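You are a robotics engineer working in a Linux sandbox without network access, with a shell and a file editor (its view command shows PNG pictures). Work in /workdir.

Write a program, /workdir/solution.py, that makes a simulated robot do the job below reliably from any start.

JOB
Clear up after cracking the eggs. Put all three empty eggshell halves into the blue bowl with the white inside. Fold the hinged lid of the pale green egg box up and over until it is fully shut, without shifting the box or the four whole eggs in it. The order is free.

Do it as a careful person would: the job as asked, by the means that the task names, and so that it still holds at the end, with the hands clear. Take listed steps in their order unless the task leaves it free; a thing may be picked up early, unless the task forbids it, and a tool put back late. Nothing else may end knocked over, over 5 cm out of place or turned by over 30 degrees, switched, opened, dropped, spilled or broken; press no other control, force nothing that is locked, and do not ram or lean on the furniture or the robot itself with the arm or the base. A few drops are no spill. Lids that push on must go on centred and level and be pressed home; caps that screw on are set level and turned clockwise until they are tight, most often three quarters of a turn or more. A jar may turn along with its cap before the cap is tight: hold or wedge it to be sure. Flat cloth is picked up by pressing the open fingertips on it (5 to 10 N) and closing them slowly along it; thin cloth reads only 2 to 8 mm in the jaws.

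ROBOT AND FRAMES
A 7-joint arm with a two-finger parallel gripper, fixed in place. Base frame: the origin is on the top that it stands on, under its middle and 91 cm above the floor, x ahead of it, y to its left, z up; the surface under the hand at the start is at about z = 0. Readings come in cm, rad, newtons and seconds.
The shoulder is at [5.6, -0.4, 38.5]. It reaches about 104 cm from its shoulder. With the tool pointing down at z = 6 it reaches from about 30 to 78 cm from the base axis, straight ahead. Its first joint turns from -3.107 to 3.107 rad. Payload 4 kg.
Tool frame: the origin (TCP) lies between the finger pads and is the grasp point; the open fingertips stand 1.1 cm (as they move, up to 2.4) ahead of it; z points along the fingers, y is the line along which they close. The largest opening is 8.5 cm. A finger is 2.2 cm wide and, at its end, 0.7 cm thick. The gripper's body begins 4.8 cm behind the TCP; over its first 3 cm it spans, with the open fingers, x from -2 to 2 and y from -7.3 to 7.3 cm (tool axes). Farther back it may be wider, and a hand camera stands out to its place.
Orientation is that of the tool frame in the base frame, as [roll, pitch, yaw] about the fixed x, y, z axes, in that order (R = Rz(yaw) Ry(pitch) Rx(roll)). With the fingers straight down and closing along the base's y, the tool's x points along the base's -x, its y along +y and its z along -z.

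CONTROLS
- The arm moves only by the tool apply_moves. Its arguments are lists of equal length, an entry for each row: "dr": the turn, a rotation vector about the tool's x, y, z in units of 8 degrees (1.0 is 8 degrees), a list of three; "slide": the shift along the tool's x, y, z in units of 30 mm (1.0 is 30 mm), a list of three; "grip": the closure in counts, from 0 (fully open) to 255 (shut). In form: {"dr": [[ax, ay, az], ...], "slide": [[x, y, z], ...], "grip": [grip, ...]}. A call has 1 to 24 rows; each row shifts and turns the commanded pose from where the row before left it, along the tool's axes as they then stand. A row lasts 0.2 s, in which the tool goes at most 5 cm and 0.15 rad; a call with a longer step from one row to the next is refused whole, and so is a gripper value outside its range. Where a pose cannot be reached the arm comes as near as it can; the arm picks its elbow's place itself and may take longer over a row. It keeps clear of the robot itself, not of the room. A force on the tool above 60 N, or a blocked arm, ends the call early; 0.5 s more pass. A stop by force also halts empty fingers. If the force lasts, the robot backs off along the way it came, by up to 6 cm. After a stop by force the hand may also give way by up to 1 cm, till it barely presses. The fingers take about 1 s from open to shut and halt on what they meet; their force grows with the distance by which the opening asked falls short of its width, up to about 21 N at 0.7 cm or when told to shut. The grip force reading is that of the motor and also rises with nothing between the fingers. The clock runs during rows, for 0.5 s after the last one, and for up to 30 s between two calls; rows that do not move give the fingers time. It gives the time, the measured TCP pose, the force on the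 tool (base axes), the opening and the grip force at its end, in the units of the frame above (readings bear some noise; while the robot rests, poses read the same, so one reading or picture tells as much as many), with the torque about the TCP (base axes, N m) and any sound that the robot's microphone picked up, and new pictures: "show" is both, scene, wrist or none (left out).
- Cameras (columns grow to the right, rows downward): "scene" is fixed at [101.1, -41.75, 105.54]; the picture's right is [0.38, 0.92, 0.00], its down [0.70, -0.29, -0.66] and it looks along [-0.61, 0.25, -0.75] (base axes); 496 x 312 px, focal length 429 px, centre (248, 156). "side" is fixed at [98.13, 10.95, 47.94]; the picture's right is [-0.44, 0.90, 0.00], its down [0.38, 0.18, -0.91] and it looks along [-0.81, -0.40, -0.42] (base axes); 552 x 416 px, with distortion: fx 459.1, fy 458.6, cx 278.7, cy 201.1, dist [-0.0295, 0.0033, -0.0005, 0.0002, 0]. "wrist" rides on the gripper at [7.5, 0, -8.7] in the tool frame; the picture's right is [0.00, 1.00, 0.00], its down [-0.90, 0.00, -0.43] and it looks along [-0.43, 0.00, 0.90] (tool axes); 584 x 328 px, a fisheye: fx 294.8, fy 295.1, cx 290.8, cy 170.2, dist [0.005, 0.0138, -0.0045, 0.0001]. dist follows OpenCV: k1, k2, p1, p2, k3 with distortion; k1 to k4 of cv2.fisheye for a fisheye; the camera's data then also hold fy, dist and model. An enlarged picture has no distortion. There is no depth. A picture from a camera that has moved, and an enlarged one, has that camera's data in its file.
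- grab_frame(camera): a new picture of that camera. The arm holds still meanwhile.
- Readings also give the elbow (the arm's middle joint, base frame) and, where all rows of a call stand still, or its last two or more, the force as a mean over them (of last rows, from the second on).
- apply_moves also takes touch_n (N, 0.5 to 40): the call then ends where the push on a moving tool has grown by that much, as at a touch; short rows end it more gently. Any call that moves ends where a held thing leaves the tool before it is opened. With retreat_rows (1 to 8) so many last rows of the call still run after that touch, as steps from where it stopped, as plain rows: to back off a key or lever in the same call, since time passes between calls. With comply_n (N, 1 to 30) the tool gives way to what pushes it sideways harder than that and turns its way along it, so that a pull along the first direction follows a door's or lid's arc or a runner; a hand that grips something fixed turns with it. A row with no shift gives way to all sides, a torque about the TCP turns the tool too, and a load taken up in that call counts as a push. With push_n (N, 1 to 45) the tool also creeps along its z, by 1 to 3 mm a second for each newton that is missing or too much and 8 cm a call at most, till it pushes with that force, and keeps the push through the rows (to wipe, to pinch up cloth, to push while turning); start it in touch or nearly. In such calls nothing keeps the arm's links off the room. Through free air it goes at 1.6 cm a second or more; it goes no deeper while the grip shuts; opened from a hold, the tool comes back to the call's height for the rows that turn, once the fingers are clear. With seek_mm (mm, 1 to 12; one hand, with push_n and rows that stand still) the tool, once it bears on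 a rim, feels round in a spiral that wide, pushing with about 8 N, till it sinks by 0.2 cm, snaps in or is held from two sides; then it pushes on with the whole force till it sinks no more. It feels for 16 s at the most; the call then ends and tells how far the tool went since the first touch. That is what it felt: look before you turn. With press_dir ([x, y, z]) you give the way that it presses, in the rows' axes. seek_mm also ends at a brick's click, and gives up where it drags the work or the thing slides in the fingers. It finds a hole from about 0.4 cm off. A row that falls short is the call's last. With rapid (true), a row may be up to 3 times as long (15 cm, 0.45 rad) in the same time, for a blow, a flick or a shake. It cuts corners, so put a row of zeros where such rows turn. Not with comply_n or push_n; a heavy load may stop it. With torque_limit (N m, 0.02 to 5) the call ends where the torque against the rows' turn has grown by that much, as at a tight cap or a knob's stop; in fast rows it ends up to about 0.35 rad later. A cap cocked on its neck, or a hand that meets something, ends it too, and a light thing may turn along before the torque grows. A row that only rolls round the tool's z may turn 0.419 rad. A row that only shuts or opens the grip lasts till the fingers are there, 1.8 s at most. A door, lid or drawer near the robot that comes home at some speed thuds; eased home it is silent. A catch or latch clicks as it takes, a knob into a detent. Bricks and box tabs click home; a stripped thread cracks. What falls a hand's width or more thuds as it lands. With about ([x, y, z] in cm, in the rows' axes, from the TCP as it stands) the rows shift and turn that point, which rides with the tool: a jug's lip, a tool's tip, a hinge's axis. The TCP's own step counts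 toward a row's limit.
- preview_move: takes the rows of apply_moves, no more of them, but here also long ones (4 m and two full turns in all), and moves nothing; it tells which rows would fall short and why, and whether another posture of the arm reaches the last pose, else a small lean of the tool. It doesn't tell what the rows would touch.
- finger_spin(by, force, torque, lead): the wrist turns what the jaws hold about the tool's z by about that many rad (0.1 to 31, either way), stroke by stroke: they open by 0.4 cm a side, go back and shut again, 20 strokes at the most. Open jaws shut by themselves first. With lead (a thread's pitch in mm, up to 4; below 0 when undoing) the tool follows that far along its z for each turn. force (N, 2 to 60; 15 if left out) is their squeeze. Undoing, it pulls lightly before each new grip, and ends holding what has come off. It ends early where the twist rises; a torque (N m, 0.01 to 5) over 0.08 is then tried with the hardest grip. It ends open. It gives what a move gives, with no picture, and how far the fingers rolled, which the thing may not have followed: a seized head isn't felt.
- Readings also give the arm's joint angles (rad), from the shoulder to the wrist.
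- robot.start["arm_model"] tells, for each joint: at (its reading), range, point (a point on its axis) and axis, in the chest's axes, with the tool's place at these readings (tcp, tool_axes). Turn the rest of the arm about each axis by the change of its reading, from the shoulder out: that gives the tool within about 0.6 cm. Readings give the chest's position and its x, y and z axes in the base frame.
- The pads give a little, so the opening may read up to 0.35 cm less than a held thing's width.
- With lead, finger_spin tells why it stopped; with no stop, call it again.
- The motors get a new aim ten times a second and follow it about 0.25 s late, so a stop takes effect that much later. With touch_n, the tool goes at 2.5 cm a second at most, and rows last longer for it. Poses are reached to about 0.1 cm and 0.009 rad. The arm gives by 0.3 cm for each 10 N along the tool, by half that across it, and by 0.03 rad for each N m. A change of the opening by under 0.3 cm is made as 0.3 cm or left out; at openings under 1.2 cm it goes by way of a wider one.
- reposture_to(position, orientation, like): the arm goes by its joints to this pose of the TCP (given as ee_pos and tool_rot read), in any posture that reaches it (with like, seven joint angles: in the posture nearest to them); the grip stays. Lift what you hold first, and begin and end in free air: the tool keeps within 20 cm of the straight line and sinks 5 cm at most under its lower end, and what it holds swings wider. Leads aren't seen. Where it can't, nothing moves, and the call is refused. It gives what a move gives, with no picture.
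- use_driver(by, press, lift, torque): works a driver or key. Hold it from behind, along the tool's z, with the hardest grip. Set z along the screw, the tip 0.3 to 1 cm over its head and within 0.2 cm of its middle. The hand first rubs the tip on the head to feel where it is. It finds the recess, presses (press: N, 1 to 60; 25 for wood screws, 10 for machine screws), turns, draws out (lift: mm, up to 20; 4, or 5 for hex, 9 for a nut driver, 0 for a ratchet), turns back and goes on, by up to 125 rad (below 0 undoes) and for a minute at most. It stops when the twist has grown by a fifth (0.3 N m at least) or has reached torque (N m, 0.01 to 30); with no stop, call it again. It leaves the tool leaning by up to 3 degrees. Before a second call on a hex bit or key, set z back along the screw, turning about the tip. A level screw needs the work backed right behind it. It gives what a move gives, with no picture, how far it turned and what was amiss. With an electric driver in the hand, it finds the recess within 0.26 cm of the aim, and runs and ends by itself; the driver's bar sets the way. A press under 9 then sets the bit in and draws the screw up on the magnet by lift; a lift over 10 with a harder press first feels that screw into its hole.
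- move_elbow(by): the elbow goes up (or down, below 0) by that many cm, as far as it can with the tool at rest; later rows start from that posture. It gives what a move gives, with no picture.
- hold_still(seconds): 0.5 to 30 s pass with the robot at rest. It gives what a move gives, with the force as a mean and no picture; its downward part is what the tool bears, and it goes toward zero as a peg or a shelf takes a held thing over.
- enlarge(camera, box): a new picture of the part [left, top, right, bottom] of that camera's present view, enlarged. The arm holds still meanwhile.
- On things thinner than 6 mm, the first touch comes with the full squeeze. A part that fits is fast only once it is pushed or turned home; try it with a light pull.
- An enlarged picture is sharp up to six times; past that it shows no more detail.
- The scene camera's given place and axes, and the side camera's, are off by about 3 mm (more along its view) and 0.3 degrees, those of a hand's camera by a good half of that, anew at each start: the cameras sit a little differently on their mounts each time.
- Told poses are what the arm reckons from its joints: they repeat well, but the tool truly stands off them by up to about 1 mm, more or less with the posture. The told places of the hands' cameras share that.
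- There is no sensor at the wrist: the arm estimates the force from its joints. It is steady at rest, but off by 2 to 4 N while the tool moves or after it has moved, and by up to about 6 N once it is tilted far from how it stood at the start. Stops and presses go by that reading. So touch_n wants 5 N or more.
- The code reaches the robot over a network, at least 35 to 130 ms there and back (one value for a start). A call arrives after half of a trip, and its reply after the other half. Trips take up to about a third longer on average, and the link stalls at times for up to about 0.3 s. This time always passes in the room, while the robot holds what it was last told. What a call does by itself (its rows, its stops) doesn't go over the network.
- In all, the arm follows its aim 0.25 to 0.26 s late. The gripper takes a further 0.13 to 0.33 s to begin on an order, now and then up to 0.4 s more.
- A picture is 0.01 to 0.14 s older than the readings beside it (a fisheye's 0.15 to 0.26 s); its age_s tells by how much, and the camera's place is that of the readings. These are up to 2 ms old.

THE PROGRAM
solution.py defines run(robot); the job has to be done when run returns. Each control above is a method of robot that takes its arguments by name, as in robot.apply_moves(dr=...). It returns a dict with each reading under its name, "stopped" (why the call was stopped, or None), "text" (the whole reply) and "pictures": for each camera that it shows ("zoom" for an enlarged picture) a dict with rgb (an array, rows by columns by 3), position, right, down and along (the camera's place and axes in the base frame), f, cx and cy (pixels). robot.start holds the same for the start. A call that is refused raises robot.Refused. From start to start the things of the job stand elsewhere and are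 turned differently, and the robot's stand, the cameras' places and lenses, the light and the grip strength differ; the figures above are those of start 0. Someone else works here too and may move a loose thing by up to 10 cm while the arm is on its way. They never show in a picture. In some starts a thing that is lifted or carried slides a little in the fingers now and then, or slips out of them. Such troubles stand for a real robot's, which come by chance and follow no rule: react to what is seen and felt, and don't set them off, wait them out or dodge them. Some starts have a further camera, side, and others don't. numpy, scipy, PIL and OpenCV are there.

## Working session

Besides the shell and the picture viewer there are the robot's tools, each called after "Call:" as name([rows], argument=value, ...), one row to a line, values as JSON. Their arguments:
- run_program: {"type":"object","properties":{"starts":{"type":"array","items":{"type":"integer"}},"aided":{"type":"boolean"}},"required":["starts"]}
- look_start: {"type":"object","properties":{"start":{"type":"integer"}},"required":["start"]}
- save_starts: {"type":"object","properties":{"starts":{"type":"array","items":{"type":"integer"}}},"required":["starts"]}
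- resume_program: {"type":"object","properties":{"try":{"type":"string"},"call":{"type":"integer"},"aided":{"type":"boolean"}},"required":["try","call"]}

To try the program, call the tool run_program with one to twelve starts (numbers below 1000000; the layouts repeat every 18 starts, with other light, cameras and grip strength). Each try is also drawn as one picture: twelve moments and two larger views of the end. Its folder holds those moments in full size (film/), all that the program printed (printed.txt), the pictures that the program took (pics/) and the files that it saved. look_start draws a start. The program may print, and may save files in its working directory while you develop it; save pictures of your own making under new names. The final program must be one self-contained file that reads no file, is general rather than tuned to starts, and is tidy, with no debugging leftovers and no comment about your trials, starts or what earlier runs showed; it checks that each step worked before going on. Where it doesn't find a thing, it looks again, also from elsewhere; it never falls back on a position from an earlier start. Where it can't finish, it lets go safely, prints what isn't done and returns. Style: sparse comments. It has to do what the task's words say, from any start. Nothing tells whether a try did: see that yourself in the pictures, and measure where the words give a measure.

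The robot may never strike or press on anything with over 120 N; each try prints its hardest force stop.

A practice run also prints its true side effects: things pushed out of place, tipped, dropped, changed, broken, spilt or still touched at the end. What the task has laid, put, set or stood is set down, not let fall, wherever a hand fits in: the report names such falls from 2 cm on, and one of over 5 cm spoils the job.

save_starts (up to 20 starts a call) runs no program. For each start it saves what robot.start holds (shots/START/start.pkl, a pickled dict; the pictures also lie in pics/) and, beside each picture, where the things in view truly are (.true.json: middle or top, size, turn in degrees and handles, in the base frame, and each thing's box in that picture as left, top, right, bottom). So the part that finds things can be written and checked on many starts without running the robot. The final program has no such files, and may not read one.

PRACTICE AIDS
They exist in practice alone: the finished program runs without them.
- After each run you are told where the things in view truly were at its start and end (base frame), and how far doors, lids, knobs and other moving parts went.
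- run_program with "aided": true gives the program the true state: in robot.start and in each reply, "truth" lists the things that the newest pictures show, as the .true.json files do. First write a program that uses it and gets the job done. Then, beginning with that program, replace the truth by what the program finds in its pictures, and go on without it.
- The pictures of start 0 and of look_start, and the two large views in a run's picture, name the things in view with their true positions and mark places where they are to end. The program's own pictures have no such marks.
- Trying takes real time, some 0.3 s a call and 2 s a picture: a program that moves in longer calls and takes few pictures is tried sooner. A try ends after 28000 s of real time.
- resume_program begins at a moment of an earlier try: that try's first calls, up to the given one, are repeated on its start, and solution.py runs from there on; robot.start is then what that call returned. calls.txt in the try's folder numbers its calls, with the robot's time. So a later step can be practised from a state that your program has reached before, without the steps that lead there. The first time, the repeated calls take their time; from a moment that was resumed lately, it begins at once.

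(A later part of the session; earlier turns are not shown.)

```bash
cd /workdir && cat runs/030_start9014/log.txt | cut -c1-220 | head -150; cat runs/030_start9014/printed.txt | tail -20
```

```text
1 apply 6  t 1.8 [14.55, -35.49, 38.5] F [-1.4, -0.5, -0.1] w 8.52 0.0 q [-1.24 -0.05  0.1   2.04  0.01  0.83 -1.81] |  
    ~ egg shell [48.4 -6.8  3.7] 0
    ~ egg bowl [ 22.  -24.    3.4] 0
    ~ egg shell [17.5  6.6  1.3] 0
    ~ egg shell [18.9 -9.6  1.4] 0
    ~ egg box lid [ 39.8 -24.    4.1] 150.0
2 repos 0  t 7.8 [13.9, -32.58, 38.42] F [0.5, 0.6, -0.4] w 8.52 0.1 q [-1.35 -0.12 -0.    2.09 -0.01  0.85  0.01] |  
3 apply 1  t 8.6 [13.9, -32.58, 38.41] F [0.5, 0.5, -0.6] w 8.52 0.0 q [-1.35 -0.12 -0.    2.09 -0.01  0.85  0.01] |  
4 repos 0  t 11.2 [-7.7, -30.81, 38.36] F [-0.3, 0.8, 0.4] w 8.52 0.0 q [-1.97 -0.1   0.13  2.09 -0.15  0.87  0.49] |  
6 PIC
  T [{"name": "egg shell", "centre": [48.4, -6.8, 3.7], "tilt": 0, "yaw": -81.0, "foot_top_z": [2.2, 5.3]}, {"name": "egg bowl", "centre": [22.0, -24.0, 3.4], "tilt": 0, "yaw": -59.0, "foot_top_z": [0.0, 6.8]}, {"name": 
10 repos 0  t 16.4 [5.36, -33.72, 38.39] F [0.4, 1.6, 0.6] w 8.52 0.0 q [-1.53 -0.1  -0.05  2.08  0.15  0.87 -0.48] |  
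12 PIC
  T [{"name": "egg shell", "centre": [48.4, -6.8, 3.7], "tilt": 0, "yaw": -81.0, "foot_top_z": [2.2, 5.3]}, {"name": "egg bowl", "centre": [22.0, -24.0, 3.4], "tilt": 0, "yaw": -59.0, "foot_top_z": [0.0, 6.8]}, {"name": 
16 repos 0  t 21.7 [14.23, -32.74, 38.39] F [-1.6, 1.4, -1.1] w 8.52 0.0 q [-1.37 -0.1   0.06  2.08 -0.15  0.88  0.48] |  
18 PIC
  T [{"name": "egg shell", "centre": [48.4, -6.8, 3.7], "tilt": 0, "yaw": -81.0, "foot_top_z": [2.2, 5.3]}, {"name": "egg bowl", "centre": [22.0, -24.0, 3.4], "tilt": 0, "yaw": -59.0, "foot_top_z": [0.0, 6.8]}, {"name": 
22 repos 0  t 27.0 [26.28, -26.96, 38.38] F [-0.7, 1.4, 0.1] w 8.52 0.2 q [-0.81 -0.1   0.01  2.08  0.16  0.88 -0.48] |  
    ~ egg box [ 51.  -24.    1.7] 0
24 PIC
  T [{"name": "egg shell", "centre": [48.4, -6.8, 3.7], "tilt": 0, "yaw": -81.0, "foot_top_z": [2.2, 5.3]}, {"name": "egg bowl", "centre": [22.0, -24.0, 3.4], "tilt": 0, "yaw": -59.0, "foot_top_z": [0.0, 6.8]}, {"name": 
28 repos 0  t 32.3 [32.58, -20.71, 38.41] F [-2.2, 0.6, 1.4] w 8.52 0.0 q [-0.66 -0.1   0.11  2.08 -0.14  0.87  0.48] |  
30 PIC
  T [{"name": "egg shell", "centre": [48.4, -6.8, 3.7], "tilt": 0, "yaw": -81.0, "foot_top_z": [2.2, 5.3]}, {"name": "egg bowl", "centre": [22.0, -24.0, 3.4], "tilt": 0, "yaw": -59.0, "foot_top_z": [0.0, 6.8]}, {"name": 
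34 repos 0  t 37.7 [38.55, -8.69, 38.45] F [-2.0, 0.7, 0.3] w 8.52 0.0 q [-0.16 -0.1  -0.01  2.08  0.16  0.88 -0.49] |  
36 PIC
  T [{"name": "egg shell", "centre": [48.4, -6.8, 3.7], "tilt": 0, "yaw": -81.0, "foot_top_z": [2.2, 5.3]}, {"name": "egg bowl", "centre": [22.0, -24.0, 3.4], "tilt": 0, "yaw": -59.0, "foot_top_z": [0.0, 6.8]}, {"name": 
40 repos 0  t 43.0 [39.76, -0.0, 38.4] F [-2.5, 0.4, -0.1] w 8.52 0.0 q [-0.03 -0.1   0.08  2.08 -0.14  0.88  0.48] |  
42 PIC
  T [{"name": "egg shell", "centre": [48.4, -6.8, 3.7], "tilt": 0, "yaw": -81.0, "foot_top_z": [2.2, 5.3]}, {"name": "egg bowl", "centre": [22.0, -24.0, 3.4], "tilt": 0, "yaw": -59.0, "foot_top_z": [0.0, 6.8]}, {"name": 
46 repos 0  t 48.3 [37.06, 13.17, 38.37] F [-0.6, 1.1, -0.8] w 8.52 0.0 q [ 0.43 -0.1  -0.07  2.08  0.15  0.88 -0.48] |  
48 PIC
  T [{"name": "egg shell", "centre": [48.4, -6.8, 3.7], "tilt": 0, "yaw": -81.0, "foot_top_z": [2.2, 5.3]}, {"name": "egg bowl", "centre": [22.0, -24.0, 3.4], "tilt": 0, "yaw": -59.0, "foot_top_z": [0.0, 6.8]}, {"name": 
  = mount_error [-0.07 -0.16 -0.    0.03 -0.01 -0.17]
  = fit_box [B[ 45.72 -23.88   0.   150.  ] 0.82]
  = fit_box [B[  56.22  -23.75 -179.47  150.  ] 0.59]
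  = find_bowl [ 21.98 -23.93   6.7 ]
  = find_shells [R[48.44 -6.57  5.25]0.91 R[ 48.49 -23.86   3.7 ]0.89 R[ 48.44 -28.93   3.77]0.87 R[ 53.61 -23.86   3.47]0.86 R[18.86 -9.59  2.88]0.82 R[17.41  6.75  2.61]0.80 R[ 53.36 -28.84   3.96]0.79 R[47.68 26.7   0
  = find_posts [[[ 20.47 -41.8   17.6 ] [3.70 2.40]] [[ 32.72 -45.49  14.5 ] [4.50 6.60]]]
52 repos 0  t 79.9 [34.56, 17.29, 38.45] F [-1.1, 1.5, -1.2] w 8.52 0.0 q [ 0.5  -0.11 -0.04  2.08 -0.01  0.87  0.01] |  
54 PIC
  T [{"name": "egg shell", "centre": [48.4, -6.8, 3.7], "tilt": 0, "yaw": -81.0, "foot_top_z": [2.2, 5.3]}, {"name": "egg bowl", "centre": [22.0, -24.0, 3.4], "tilt": 0, "yaw": -59.0, "foot_top_z": [0.0, 6.8]}, {"name": 
56 repos 0  t 83.0 [38.92, 6.53, 38.37] F [-2.3, 2.9, -0.9] w 8.52 0.1 q [ 0.2  -0.12  0.01  2.1  -0.    0.84  0.01] |  
58 PIC
  T [{"name": "egg shell", "centre": [48.4, -6.8, 3.7], "tilt": 0, "yaw": -81.0, "foot_top_z": [2.2, 5.3]}, {"name": "egg bowl", "centre": [22.0, -24.0, 3.4], "tilt": 0, "yaw": -59.0, "foot_top_z": [0.0, 6.8]}, {"name": 
60 repos 0  t 86.0 [39.11, -5.15, 38.39] F [-2.6, 1.5, 0.3] w 8.52 0.1 q [-0.11 -0.12  0.05  2.09  0.01  0.85  0.  ] |  
62 PIC
  T [{"name": "egg shell", "centre": [48.4, -6.8, 3.7], "tilt": 0, "yaw": -81.0, "foot_top_z": [2.2, 5.3]}, {"name": "egg bowl", "centre": [22.0, -24.0, 3.4], "tilt": 0, "yaw": -59.0, "foot_top_z": [0.0, 6.8]}, {"name": 
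64 repos 0  t 89.1 [35.34, -16.19, 38.38] F [-2.2, 1.4, 0.0] w 8.52 0.1 q [-0.48 -0.12  0.03  2.09  0.    0.85  0.01] |  
66 PIC
  T [{"name": "egg shell", "centre": [48.4, -6.8, 3.7], "tilt": 0, "yaw": -81.0, "foot_top_z": [2.2, 5.3]}, {"name": "egg bowl", "centre": [22.0, -24.0, 3.4], "tilt": 0, "yaw": -59.0, "foot_top_z": [0.0, 6.8]}, {"name": 
68 repos 0  t 92.4 [27.92, -25.15, 38.47] F [-1.6, 0.3, 1.4] w 8.52 0.0 q [-0.86 -0.11  0.01  2.08 -0.01  0.87  0.03] |  
70 PIC
  T [{"name": "egg shell", "centre": [48.4, -6.8, 3.7], "tilt": 0, "yaw": -81.0, "foot_top_z": [2.2, 5.3]}, {"name": "egg bowl", "centre": [22.0, -24.0, 3.4], "tilt": 0, "yaw": -59.0, "foot_top_z": [0.0, 6.8]}, {"name": 
  = find_shells [R[48.44 -6.54  5.19]0.90]
  = inspect Sh[48.44 -6.54  5.19]0.00[0. 0.]
72 repos 0  t 96.3 [12.8, -29.02, 40.94] F [-0.3, 2.2, 0.3] w 8.52 0.1 q [-1.35  0.05 -0.01  1.8   0.    1.37  0.  ] |  
74 PIC
  T [{"name": "egg shell", "centre": [48.4, -6.8, 3.7], "tilt": 0, "yaw": -81.0, "foot_top_z": [2.2, 5.3]}, {"name": "egg bowl", "centre": [22.0, -24.0, 3.4], "tilt": 0, "yaw": -59.0, "foot_top_z": [0.0, 6.8]}, {"name": 
76 repos 0  t 99.5 [22.62, -25.22, 40.57] F [-0.8, 2.3, -1.0] w 8.52 0.0 q [-1.15  0.03 -0.16  1.83  0.01  1.31 -0.  ] |  
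78 PIC
  T [{"name": "egg shell", "centre": [48.4, -6.8, 3.7], "tilt": 0, "yaw": -81.0, "foot_top_z": [2.2, 5.3]}, {"name": "egg bowl", "centre": [22.0, -24.0, 3.4], "tilt": 0, "yaw": -59.0, "foot_top_z": [0.0, 6.8]}, {"name": 
80 repos 0  t 102.9 [30.28, -18.11, 40.43] F [-0.4, 2.1, -2.2] w 8.52 0.1 q [-0.95  0.03 -0.32  1.84  0.02  1.29 -0.01] |  
82 PIC
  T [{"name": "egg shell", "centre": [48.4, -6.8, 3.7], "tilt": 0, "yaw": -81.0, "foot_top_z": [2.2, 5.3]}, {"name": "egg bowl", "centre": [22.0, -24.0, 3.4], "tilt": 0, "yaw": -59.0, "foot_top_z": [0.0, 6.8]}, {"name": 
84 repos 0  t 106.8 [34.87, -8.66, 40.58] F [-0.4, 1.3, -0.6] w 8.52 0.0 q [-0.47  0.03 -0.18  1.83  0.    1.31  0.  ] |  
86 PIC
  T [{"name": "egg shell", "centre": [48.4, -6.8, 3.7], "tilt": 0, "yaw": -81.0, "foot_top_z": [2.2, 5.3]}, {"name": "egg bowl", "centre": [22.0, -24.0, 3.4], "tilt": 0, "yaw": -59.0, "foot_top_z": [0.0, 6.8]}, {"name": 
88 repos 0  t 110.4 [35.83, 1.73, 40.94] F [-0.2, 0.6, -0.7] w 8.52 0.1 q [-0.02  0.06 -0.09  1.8   0.01  1.37 -0.01] |  
90 PIC
  T [{"name": "egg shell", "centre": [48.4, -6.8, 3.7], "tilt": 0, "yaw": -81.0, "foot_top_z": [2.2, 5.3]}, {"name": "egg bowl", "centre": [22.0, -24.0, 3.4], "tilt": 0, "yaw": -59.0, "foot_top_z": [0.0, 6.8]}, {"name": 
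  = find_shells [R[18.9  -9.52  2.84]0.82]
  = inspect Sh[18.9  -9.52  2.84]2.88[0. 0.]
92 repos 0  t 114.6 [31.39, -14.72, 41.42] F [1.1, 3.1, -1.0] w 8.52 0.0 q [-0.48  0.08  0.05  1.76 -0.    1.44  0.01] |  
94 PIC
  T [{"name": "egg shell", "centre": [48.4, -6.8, 3.7], "tilt": 0, "yaw": -81.0, "foot_top_z": [2.2, 5.3]}, {"name": "egg bowl", "centre": [22.0, -24.0, 3.4], "tilt": 0, "yaw": -59.0, "foot_top_z": [0.0, 6.8]}, {"name": 
96 repos 0  t 117.7 [35.11, -5.09, 41.24] F [-0.5, 1.1, -0.8] w 8.52 0.1 q [-0.28  0.07 -0.12  1.77  0.01  1.41 -0.01] |  
98 PIC
  T [{"name": "egg shell", "centre": [48.4, -6.8, 3.7], "tilt": 0, "yaw": -81.0, "foot_top_z": [2.2, 5.3]}, {"name": "egg bowl", "centre": [22.0, -24.0, 3.4], "tilt": 0, "yaw": -59.0, "foot_top_z": [0.0, 6.8]}, {"name": 
100 repos 0  t 121.0 [35.37, 5.2, 40.91] F [0.4, 0.7, -1.5] w 8.52 0.0 q [ 0.07  0.05 -0.11  1.8   0.01  1.37 -0.01] |  
102 PIC
  T [{"name": "egg shell", "centre": [48.4, -6.8, 3.7], "tilt": 0, "yaw": -81.0, "foot_top_z": [2.2, 5.3]}, {"name": "egg bowl", "centre": [22.0, -24.0, 3.4], "tilt": 0, "yaw": -59.0, "foot_top_z": [0.0, 6.8]}, {"name": 
104 repos 0  t 124.1 [31.89, 15.06, 40.83] F [0.2, 1.6, -1.0] w 8.52 0.0 q [ 0.47  0.05 -0.06  1.81  0.    1.36 -0.01] |  
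106 PIC
  T [{"name": "egg shell", "centre": [48.4, -6.8, 3.7], "tilt": 0, "yaw": -81.0, "foot_top_z": [2.2, 5.3]}, {"name": "egg bowl", "centre": [22.0, -24.0, 3.4], "tilt": 0, "yaw": -59.0, "foot_top_z": [0.0, 6.8]}, {"name": 
108 repos 0  t 127.3 [25.1, 22.88, 40.96] F [0.5, 2.4, -0.2] w 8.52 0.0 q [ 0.83  0.05 -0.04  1.8   0.    1.37  0.  ] |  
110 PIC
  T [{"name": "egg shell", "centre": [48.4, -6.8, 3.7], "tilt": 0, "yaw": -81.0, "foot_top_z": [2.2, 5.3]}, {"name": "egg bowl", "centre": [22.0, -24.0, 3.4], "tilt": 0, "yaw": -59.0, "foot_top_z": [0.0, 6.8]}, {"name": 
  = find_shells [R[17.47  6.81  2.69]0.82]
  = inspect Sh[17.47  6.81  2.69]2.69[0. 0.]
  = SCENE S box B[ 45.72 -23.88   0.   150.  ] bowl [ 21.98 -23.93   6.7 ] loose [Sh[48.44 -6.54  5.19]0.00[0. 0.] Sh[17.47  6.81  2.69]2.69[0. 0.] Sh[18.9  -9.52  2.84]2.88[0. 0.]] binned []
  = plan_lid 1
112 repos 0  t 133.6 [35.6, -15.75, 38.39] F [-2.2, 0.0, -0.4] w 8.52 0.1 q [-0.46 -0.12  0.02  2.09  0.01  0.85 -0.  ] |  
113 apply 1  t 135.6 [35.61, -15.72, 38.4] F [-2.2, 0.2, -0.5] w 0.24 0.0 q [-0.46 -0.12  0.02  2.09  0.01  0.85 -0.  ] |  
114 repos 0  t 144.0 [36.12, -9.51, 22.95] F [0.8, 1.6, -0.1] w 0.24 0.0 q [ 0.39  0.56 -0.01  2.25 -2.21 -0.98  0.37] |  
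115 apply 4  t 145.4 [35.99, -9.45, 9.9] F [-0.1, 2.2, 1.5] w 0.24 0.0 q [ 0.46  0.96  0.07  2.24 -1.96 -0.73 -0.04] |  
117 PIC
  T [{"name": "egg shell", "centre": [48.4, -6.8, 3.7], "tilt": 0, "yaw": -81.0, "foot_top_z": [2.2, 5.3]}, {"name": "egg bowl", "centre": [22.0, -24.0, 3.4], "tilt": 0, "yaw": -59.0, "foot_top_z": [0.0, 6.8]}, {"name": 
  = fit_box [B[ 45.61 -23.86   0.53 150.  ] 0.69]
119 apply 23 6 t 152.6 [35.99, -15.88, 3.76] F [-1.3, 0.3, 1.8] w 0.24 0.1 q [ 0.38  1.16  0.21  2.24 -1.57 -0.57 -0.34] |  
120 apply 24 12 t 158.7 [42.68, -16.78, 14.4] F [-0.6, 0.0, 2.7] w 0.24 0.1 q [ 0.27  0.83  0.17  2.13 -1.96 -0.73  0.32] |  
    ~ egg box lid [ 44.4 -24.1   9.2] 78.0
121 apply 21 12 t 164.4 [53.38, -21.66, 11.2] F [-0.4, 2.6, 1.5] w 0.24 0.1 q [ 0.1   0.99  0.14  1.76 -2.03 -0.78  0.58] |  ['heard: click']
    ~ egg box lid [ 51.  -24.    5.9] -0.0
122 apply 15 6 t 167.5 [53.35, -21.74, 9.47] F [-1.3, 2.6, 1.6] w 0.24 0.4 q [ 0.11  1.03  0.15  1.75 -2.01 -0.76  0.55] | stopped in row 12: the force on the tool changed by as much as was asked; the commanded pose now 
123 apply 7  t 169.6 [53.33, -21.72, 31.48] F [0.3, 1.3, 0.6] w 0.24 0.1 q [ 0.02  0.59  0.02  1.69 -2.22 -1.09  1.02] |  
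124 repos 0  t 177.0 [36.5, -14.01, 38.43] F [-0.9, 2.7, 0.1] w 0.24 0.2 q [-0.35 -0.12  0.08  2.1   0.02  0.85 -0.02] |  
125 apply 1  t 179.2 [36.51, -14.0, 38.4] F [-1.0, 2.8, 0.1] w 8.52 0.0 q [-0.35 -0.12  0.08  2.1   0.02  0.85 -0.02] |  
126 repos 0  t 181.9 [37.26, 12.09, 38.37] F [-2.4, 0.7, -0.1] w 8.52 0.1 q [ 0.34 -0.12 -0.03  2.09  0.01  0.85 -0.01] |  
128 PIC
  T [{"name": "egg shell", "centre": [48.4, -6.8, 3.7], "tilt": 0, "yaw": -81.0, "foot_top_z": [2.2, 5.3]}, {"name": "egg bowl", "centre": [22.0, -24.0, 3.4], "tilt": 0, "yaw": -59.0, "foot_top_z": [0.0, 6.8]}, {"name": 
132 repos 0  t 185.2 [39.49, 1.1, 38.34] F [-1.7, 1.6, 0.0] w 8.52 0.0 q [ 0.04 -0.12  0.02  2.09 -0.01  0.85  0.02] |  
134 PIC
  T [{"name": "egg shell", "centre": [48.4, -6.8, 3.7], "tilt": 0, "yaw": -81.0, "foot_top_z": [2.2, 5.3]}, {"name": "egg bowl", "centre": [22.0, -24.0, 3.4], "tilt": 0, "yaw": -59.0, "foot_top_z": [0.0, 6.8]}, {"name": 
138 repos 0  t 188.5 [38.15, -9.89, 38.37] F [-1.8, 2.1, 1.2] w 8.52 0.1 q [-0.28 -0.12  0.03  2.09 -0.01  0.85  0.02] |  
140 PIC
  T [{"name": "egg shell", "centre": [48.4, -6.8, 3.7], "tilt": 0, "yaw": -81.0, "foot_top_z": [2.2, 5.3]}, {"name": "egg bowl", "centre": [22.0, -24.0, 3.4], "tilt": 0, "yaw": -59.0, "foot_top_z": [0.0, 6.8]}, {"name": 
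144 repos 0  t 191.8 [33.18, -19.78, 38.45] F [-1.4, 1.9, -0.8] w 8.52 0.1 q [-0.58 -0.12  0.06  2.09  0.    0.85  0.01] |  
146 PIC
  T [{"name": "egg shell", "centre": [48.4, -6.8, 3.7], "tilt": 0, "yaw": -81.0, "foot_top_z": [2.2, 5.3]}, {"name": "egg bowl", "centre": [22.0, -24.0, 3.4], "tilt": 0, "yaw": -59.0, "foot_top_z": [0.0, 6.8]}, {"name": 
150 repos 0  t 195.2 [25.19, -27.46, 38.35] F [-1.0, 1.5, 1.0] w 8.52 0.0 q [-0.9  -0.12  0.06  2.09  0.01  0.85 -0.01] |  
152 PIC
  T [{"name": "egg shell", "centre": [48.4, -6.8, 3.7], "tilt": 0, "yaw": -81.0, "foot_top_z": [2.2, 5.3]}, {"name": "egg bowl", "centre": [22.0, -24.0, 3.4], "tilt": 0, "yaw": -59.0, "foot_top_z": [0.0, 6.8]}, {"name": 
156 repos 0  t 198.6 [15.18, -32.29, 38.41] F [-1.4, -0.5, -0.1] w 8.52 0.0 q [-1.32 -0.11 -0.02  2.09 -0.01  0.85  0.02] |  
158 PIC
  T [{"name": "egg shell", "centre": [48.4, -6.8, 3.7], "tilt": 0, "yaw": -81.0, "foot_top_z": [2.2, 5.3]}, {"name": "egg bowl", "centre": [22.0, -24.0, 3.4], "tilt": 0, "yaw": -59.0, "foot_top_z": [0.0, 6.8]}, {"name": 
162 repos 0  t 202.0 [4.25, -33.5, 38.39] F [-0.8, 0.5, -0.2] w 8.52 0.1 q [-1.61 -0.12  0.02  2.1   0.    0.84  0.01] |  
164 PIC
  T [{"name": "egg shell", "centre": [48.4, -6.8, 3.7], "tilt": 0, "yaw": -81.0, "foot_top_z": [2.2, 5.3]}, {"name": "egg bowl", "centre": [22.0, -24.0, 3.4], "tilt": 0, "yaw": -59.0, "foot_top_z": [0.0, 6.8]}, {"name": 
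168 repos 0  t 205.4 [-6.6, -31.11, 38.37] F [-0.1, 1.4, 0.8] w 8.52 0.0 q [-1.94 -0.12  0.02  2.1   0.    0.85  0.01] |  
170 PIC
  T [{"name": "egg shell", "centre": [48.4, -6.8, 3.7], "tilt": 0, "yaw": -81.0, "foot_top_z": [2.2, 5.3]}, {"name": "egg bowl", "centre": [22.0, -24.0, 3.4], "tilt": 0, "yaw": -59.0, "foot_top_z": [0.0, 6.8]}, {"name": 
  = fit_box [B[ 43.46  -9.82  89.07 150.  ] 0.13]
  = fit_box [B[ 43.23   1.44 -86.   150.  ] 0.15]
  = fit_box [B[ 45.72 -23.71   0.2    0.  ] 0.62]
  = lid_gap [0.00 0.96]
  = find_bowl [ 22.   -23.93   6.7 ]
  = find_shells [R[48.45 -6.55  5.24]0.91 R[17.5   6.73  2.71]0.81 R[18.87 -9.58  2.84]0.81 R[ 22.23 -54.64   2.11]0.40 R[19.54 16.    3.56]0.37]
  = find_posts [[[ 20.51 -41.8   17.6 ] [3.70 2.40]] [[ 32.7  -45.49  14.5 ] [4.50 6.60]]]
  = inspect Sh[48.44 -6.54  5.19]0.00[0. 0.]
  = inspect Sh[17.47  6.81  2.69]2.69[0. 0.]
  = inspect Sh[18.9  -9.52  2.84]2.88[0. 0.]
  = SCENE S box B[ 45.72 -23.71   0.2    0.  ] bowl [ 22.   -23.93   6.7 ] loose [Sh[48.44 -6.54  5.19]0.00[0. 0.] Sh[17.47  6.81  2.69]2.69[0. 0.] Sh[18.9  -9.52  2.84]2.88[0. 0.]] binned []
  = plan_grasp P[48.44 -6.54  5.59]z[-0. -0. -1.]
174 repos 0  t 234.1 [39.17, -5.06, 38.37] F [-2.1, -0.3, 0.3] w 8.52 0.0 q [-0.15 -0.12  0.01  2.1   0.    0.85  0.01] |  
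175 apply 1  t 235.3 [39.18, -5.07, 38.36] F [-2.1, -0.2, 0.3] w 6.21 0.0 q [-0.15 -0.12  0.01  2.1   0.    0.85  0.01] |  
176 repos 0  t 237.7 [48.5, -6.52, 22.97] F [-0.4, 1.0, 0.2] w 6.21 0.0 q [-0.15  0.5   0.    1.83 -0.    0.81 -0.25] |  
177 apply 3  t 238.8 [48.31, -6.52, 14.6] F [-0.8, 0.9, 0.6] w 6.21 0.0 q [-0.15  0.65  0.01  1.91 -0.01  0.58 -0.25] |  
179 PIC
  T [{"name": "egg shell", "centre": [48.4, -6.8, 3.7], "tilt": 0, "yaw": -81.0, "foot_top_z": [2.2, 5.3]}, {"name": "egg bowl", "centre": [22.0, -24.0, 3.4], "tilt": 0, "yaw": -59.0, "foot_top_z": [0.0, 6.8]}, {"name": 
Looking again: the shell is not in the fingers
The shells are in the bowl and the egg box is shut.
```

```bash
cd /workdir && grep -nE "~|SCENE|plan_|stopped|heard" runs/030_start9014/log.txt | sed -E 's/ q \[[^]]*\]//' | cut -c1-240 | tail -70; cat dev/e8.py; ls runs/030_start9014
```

```text
2:    ~ egg shell [48.4 -6.8  3.7] 0
3:    ~ egg bowl [ 22.  -24.    3.4] 0
4:    ~ egg shell [17.5  6.6  1.3] 0
5:    ~ egg shell [18.9 -9.6  1.4] 0
6:    ~ egg box lid [ 39.8 -24.    4.1] 150.0
19:    ~ egg box [ 51.  -24.    1.7] 0
91:  = SCENE S box B[ 45.72 -23.88   0.   150.  ] bowl [ 21.98 -23.93   6.7 ] loose [Sh[48.44 -6.54  5.19]0.00[0. 0.] Sh[17.47  6.81  2.69]2.69[0. 0.] Sh[18.9  -9.52  2.84]2.88[0. 0.]] binned []
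92:  = plan_lid 1
102:    ~ egg box lid [ 44.4 -24.1   9.2] 78.0
103:121 apply 21 12 t 164.4 [53.38, -21.66, 11.2] F [-0.4, 2.6, 1.5] w 0.24 0.1 |  ['heard: click']
104:    ~ egg box lid [ 51.  -24.    5.9] -0.0
105:122 apply 15 6 t 167.5 [53.35, -21.74, 9.47] F [-1.3, 2.6, 1.6] w 0.24 0.4 | stopped in row 12: the force on the tool changed by as much as was asked; the commanded pose now lies on the row's line, as far along as the tool got ["stopped
143:  = SCENE S box B[ 45.72 -23.71   0.2    0.  ] bowl [ 22.   -23.93   6.7 ] loose [Sh[48.44 -6.54  5.19]0.00[0. 0.] Sh[17.47  6.81  2.69]2.69[0. 0.] Sh[18.9  -9.52  2.84]2.88[0. 0.]] binned []
144:  = plan_grasp P[48.44 -6.54  5.59]z[-0. -0. -1.]
156:    ~ egg shell [48.4 -6.7 21.2] 2
157:  = plan_set_down P[ 19.99 -22.71   4.1 ]z[-0. -0. -1.]
159:    ~ egg shell [ 19.9 -22.8  21.1] 2
164:    ~ egg shell [ 20.  -22.7   9.3] 2
166:    ~ egg shell [ 20.1 -22.8   2.3] 2
204:  = SCENE S box B[ 45.75 -23.71   0.53   0.3 ] bowl [ 22.   -23.89   6.7 ] loose [Sh[17.47  6.81  2.69]2.69[0. 0.] Sh[18.9  -9.52  2.84]2.88[0. 0.]] binned [[ 20.08 -22.6    3.94]]
205:  = plan_grasp P[17.79  7.    3.01]z[-0.35 -0.21 -0.91]
217:    ~ egg shell [20.5  8.4 21.3] 2
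218:  = plan_set_down P[ 24.15 -22.94   4.1 ]z[-0.  0. -1.]
220:    ~ egg shell [ 23.9 -23.   21.3] 24
225:    ~ egg shell [ 23.9 -23.    9.2] 24
227:    ~ egg shell [ 23.9 -23.    2.4] 24
264:  = SCENE S box B[ 45.72 -23.74   0.4    0.  ] bowl [ 21.98 -23.87   6.7 ] loose [Sh[18.9  -9.52  2.84]2.88[0. 0.]] binned [[ 20.03 -22.57   3.82] [ 23.94 -22.92   3.35]]
265:  = plan_grasp P[19.12 -9.69  3.19]z[-0.25  0.18 -0.95]
277:    ~ egg shell [ 21.1 -11.2  21.2] 2
278:  = plan_set_down P[ 21.7  -26.46   4.1 ]z[ 0. -0. -1.]
279:323 apply 1  t 428.4 [21.33, -11.4, 22.96] F [0.7, 1.5, -2.1] w 5.52 0.1 |  ['heard: thud']
280:    ~ egg shell [18.2 -8.   1.7] 71
283:    ~ egg shell [ 18.4 -10.4   1.5] 51
284:  = plan_set_down P[ 21.7  -26.46   4.1 ]z[ 0. -0. -1.]
336:  = SCENE S box B[ 45.72 -23.74   0.4    0.5 ] bowl [ 22.   -23.87   6.7 ] loose [Sh[ 19.11 -10.09   1.21]0.33[0. 0.]] binned [[ 20.01 -22.56   3.86] [ 23.95 -22.92   3.4 ]]
337:  = plan_grasp P[ 19.33 -10.26   2.46]z[-0.24  0.19 -0.95]
346:404 apply 17 6 t 529.0 [18.48, -9.42, 2.59] F [0.4, 2.1, 0.5] w 6.21 0.1 | stopped in row 17: the force on the tool changed by as much as was asked; the commanded pose now lies on the row's line, as far along as the tool got ["stopped i
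349:    ~ egg shell [ 18.3 -10.7   1.5] 56
351:    ~ egg shell [ 20.5 -12.3  21.6] 56
352:  = plan_set_down P[ 21.72 -26.46   4.1 ]z[ 0. -0. -1.]
354:    ~ egg shell [ 22.4 -25.1  21.8] 47
359:    ~ egg shell [ 22.2 -25.1  10. ] 47
361:    ~ egg shell [ 19.6 -22.6   2.4] 65
362:    ~ egg shell [ 24.5 -23.4   2.3] 60
363:    ~ egg shell [ 22.2 -25.    3. ] 47
365:    ~ egg shell [ 22.4 -26.2   2.2] 52
400:  = SCENE S box B[ 45.72 -23.74   0.4    0.  ] bowl [ 21.92 -23.95   6.7 ] loose [] binned [[ 24.13 -23.8    2.29] [ 21.86 -26.37   2.05] [ 19.82 -22.99   2.88]]


def run(robot):
    rng = np.random.default_rng(int(abs(robot.start["ee_pos"][0]) * 100))
    drops, count = {int(rng.integers(3))}, [0]
    plain = Job.set_down
    def set_down(self, scene):
        arm = self.arm
        count[0] += 1
        if count[0] - 1 in drops:
            f = rng.uniform(0.0, 0.7)
            goal = above(plan_set_down(scene))
            mid = Pose((1 - f) * arm.pose.place + f * goal.place, arm.pose.axes)
            if apart(mid.place, scene.bowl) > 9 and posture(mid):
                arm.go(mid)
            arm.set_opening(5.5)
            _say("DROP", arm.pose.place)
            arm.set_opening(3.4)
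        plain(self, scene)
    Job.set_down = set_down
    _run(_Robot(robot))
calls.txt
film
film.png
log.txt
pics
printed.txt
solution.py
```

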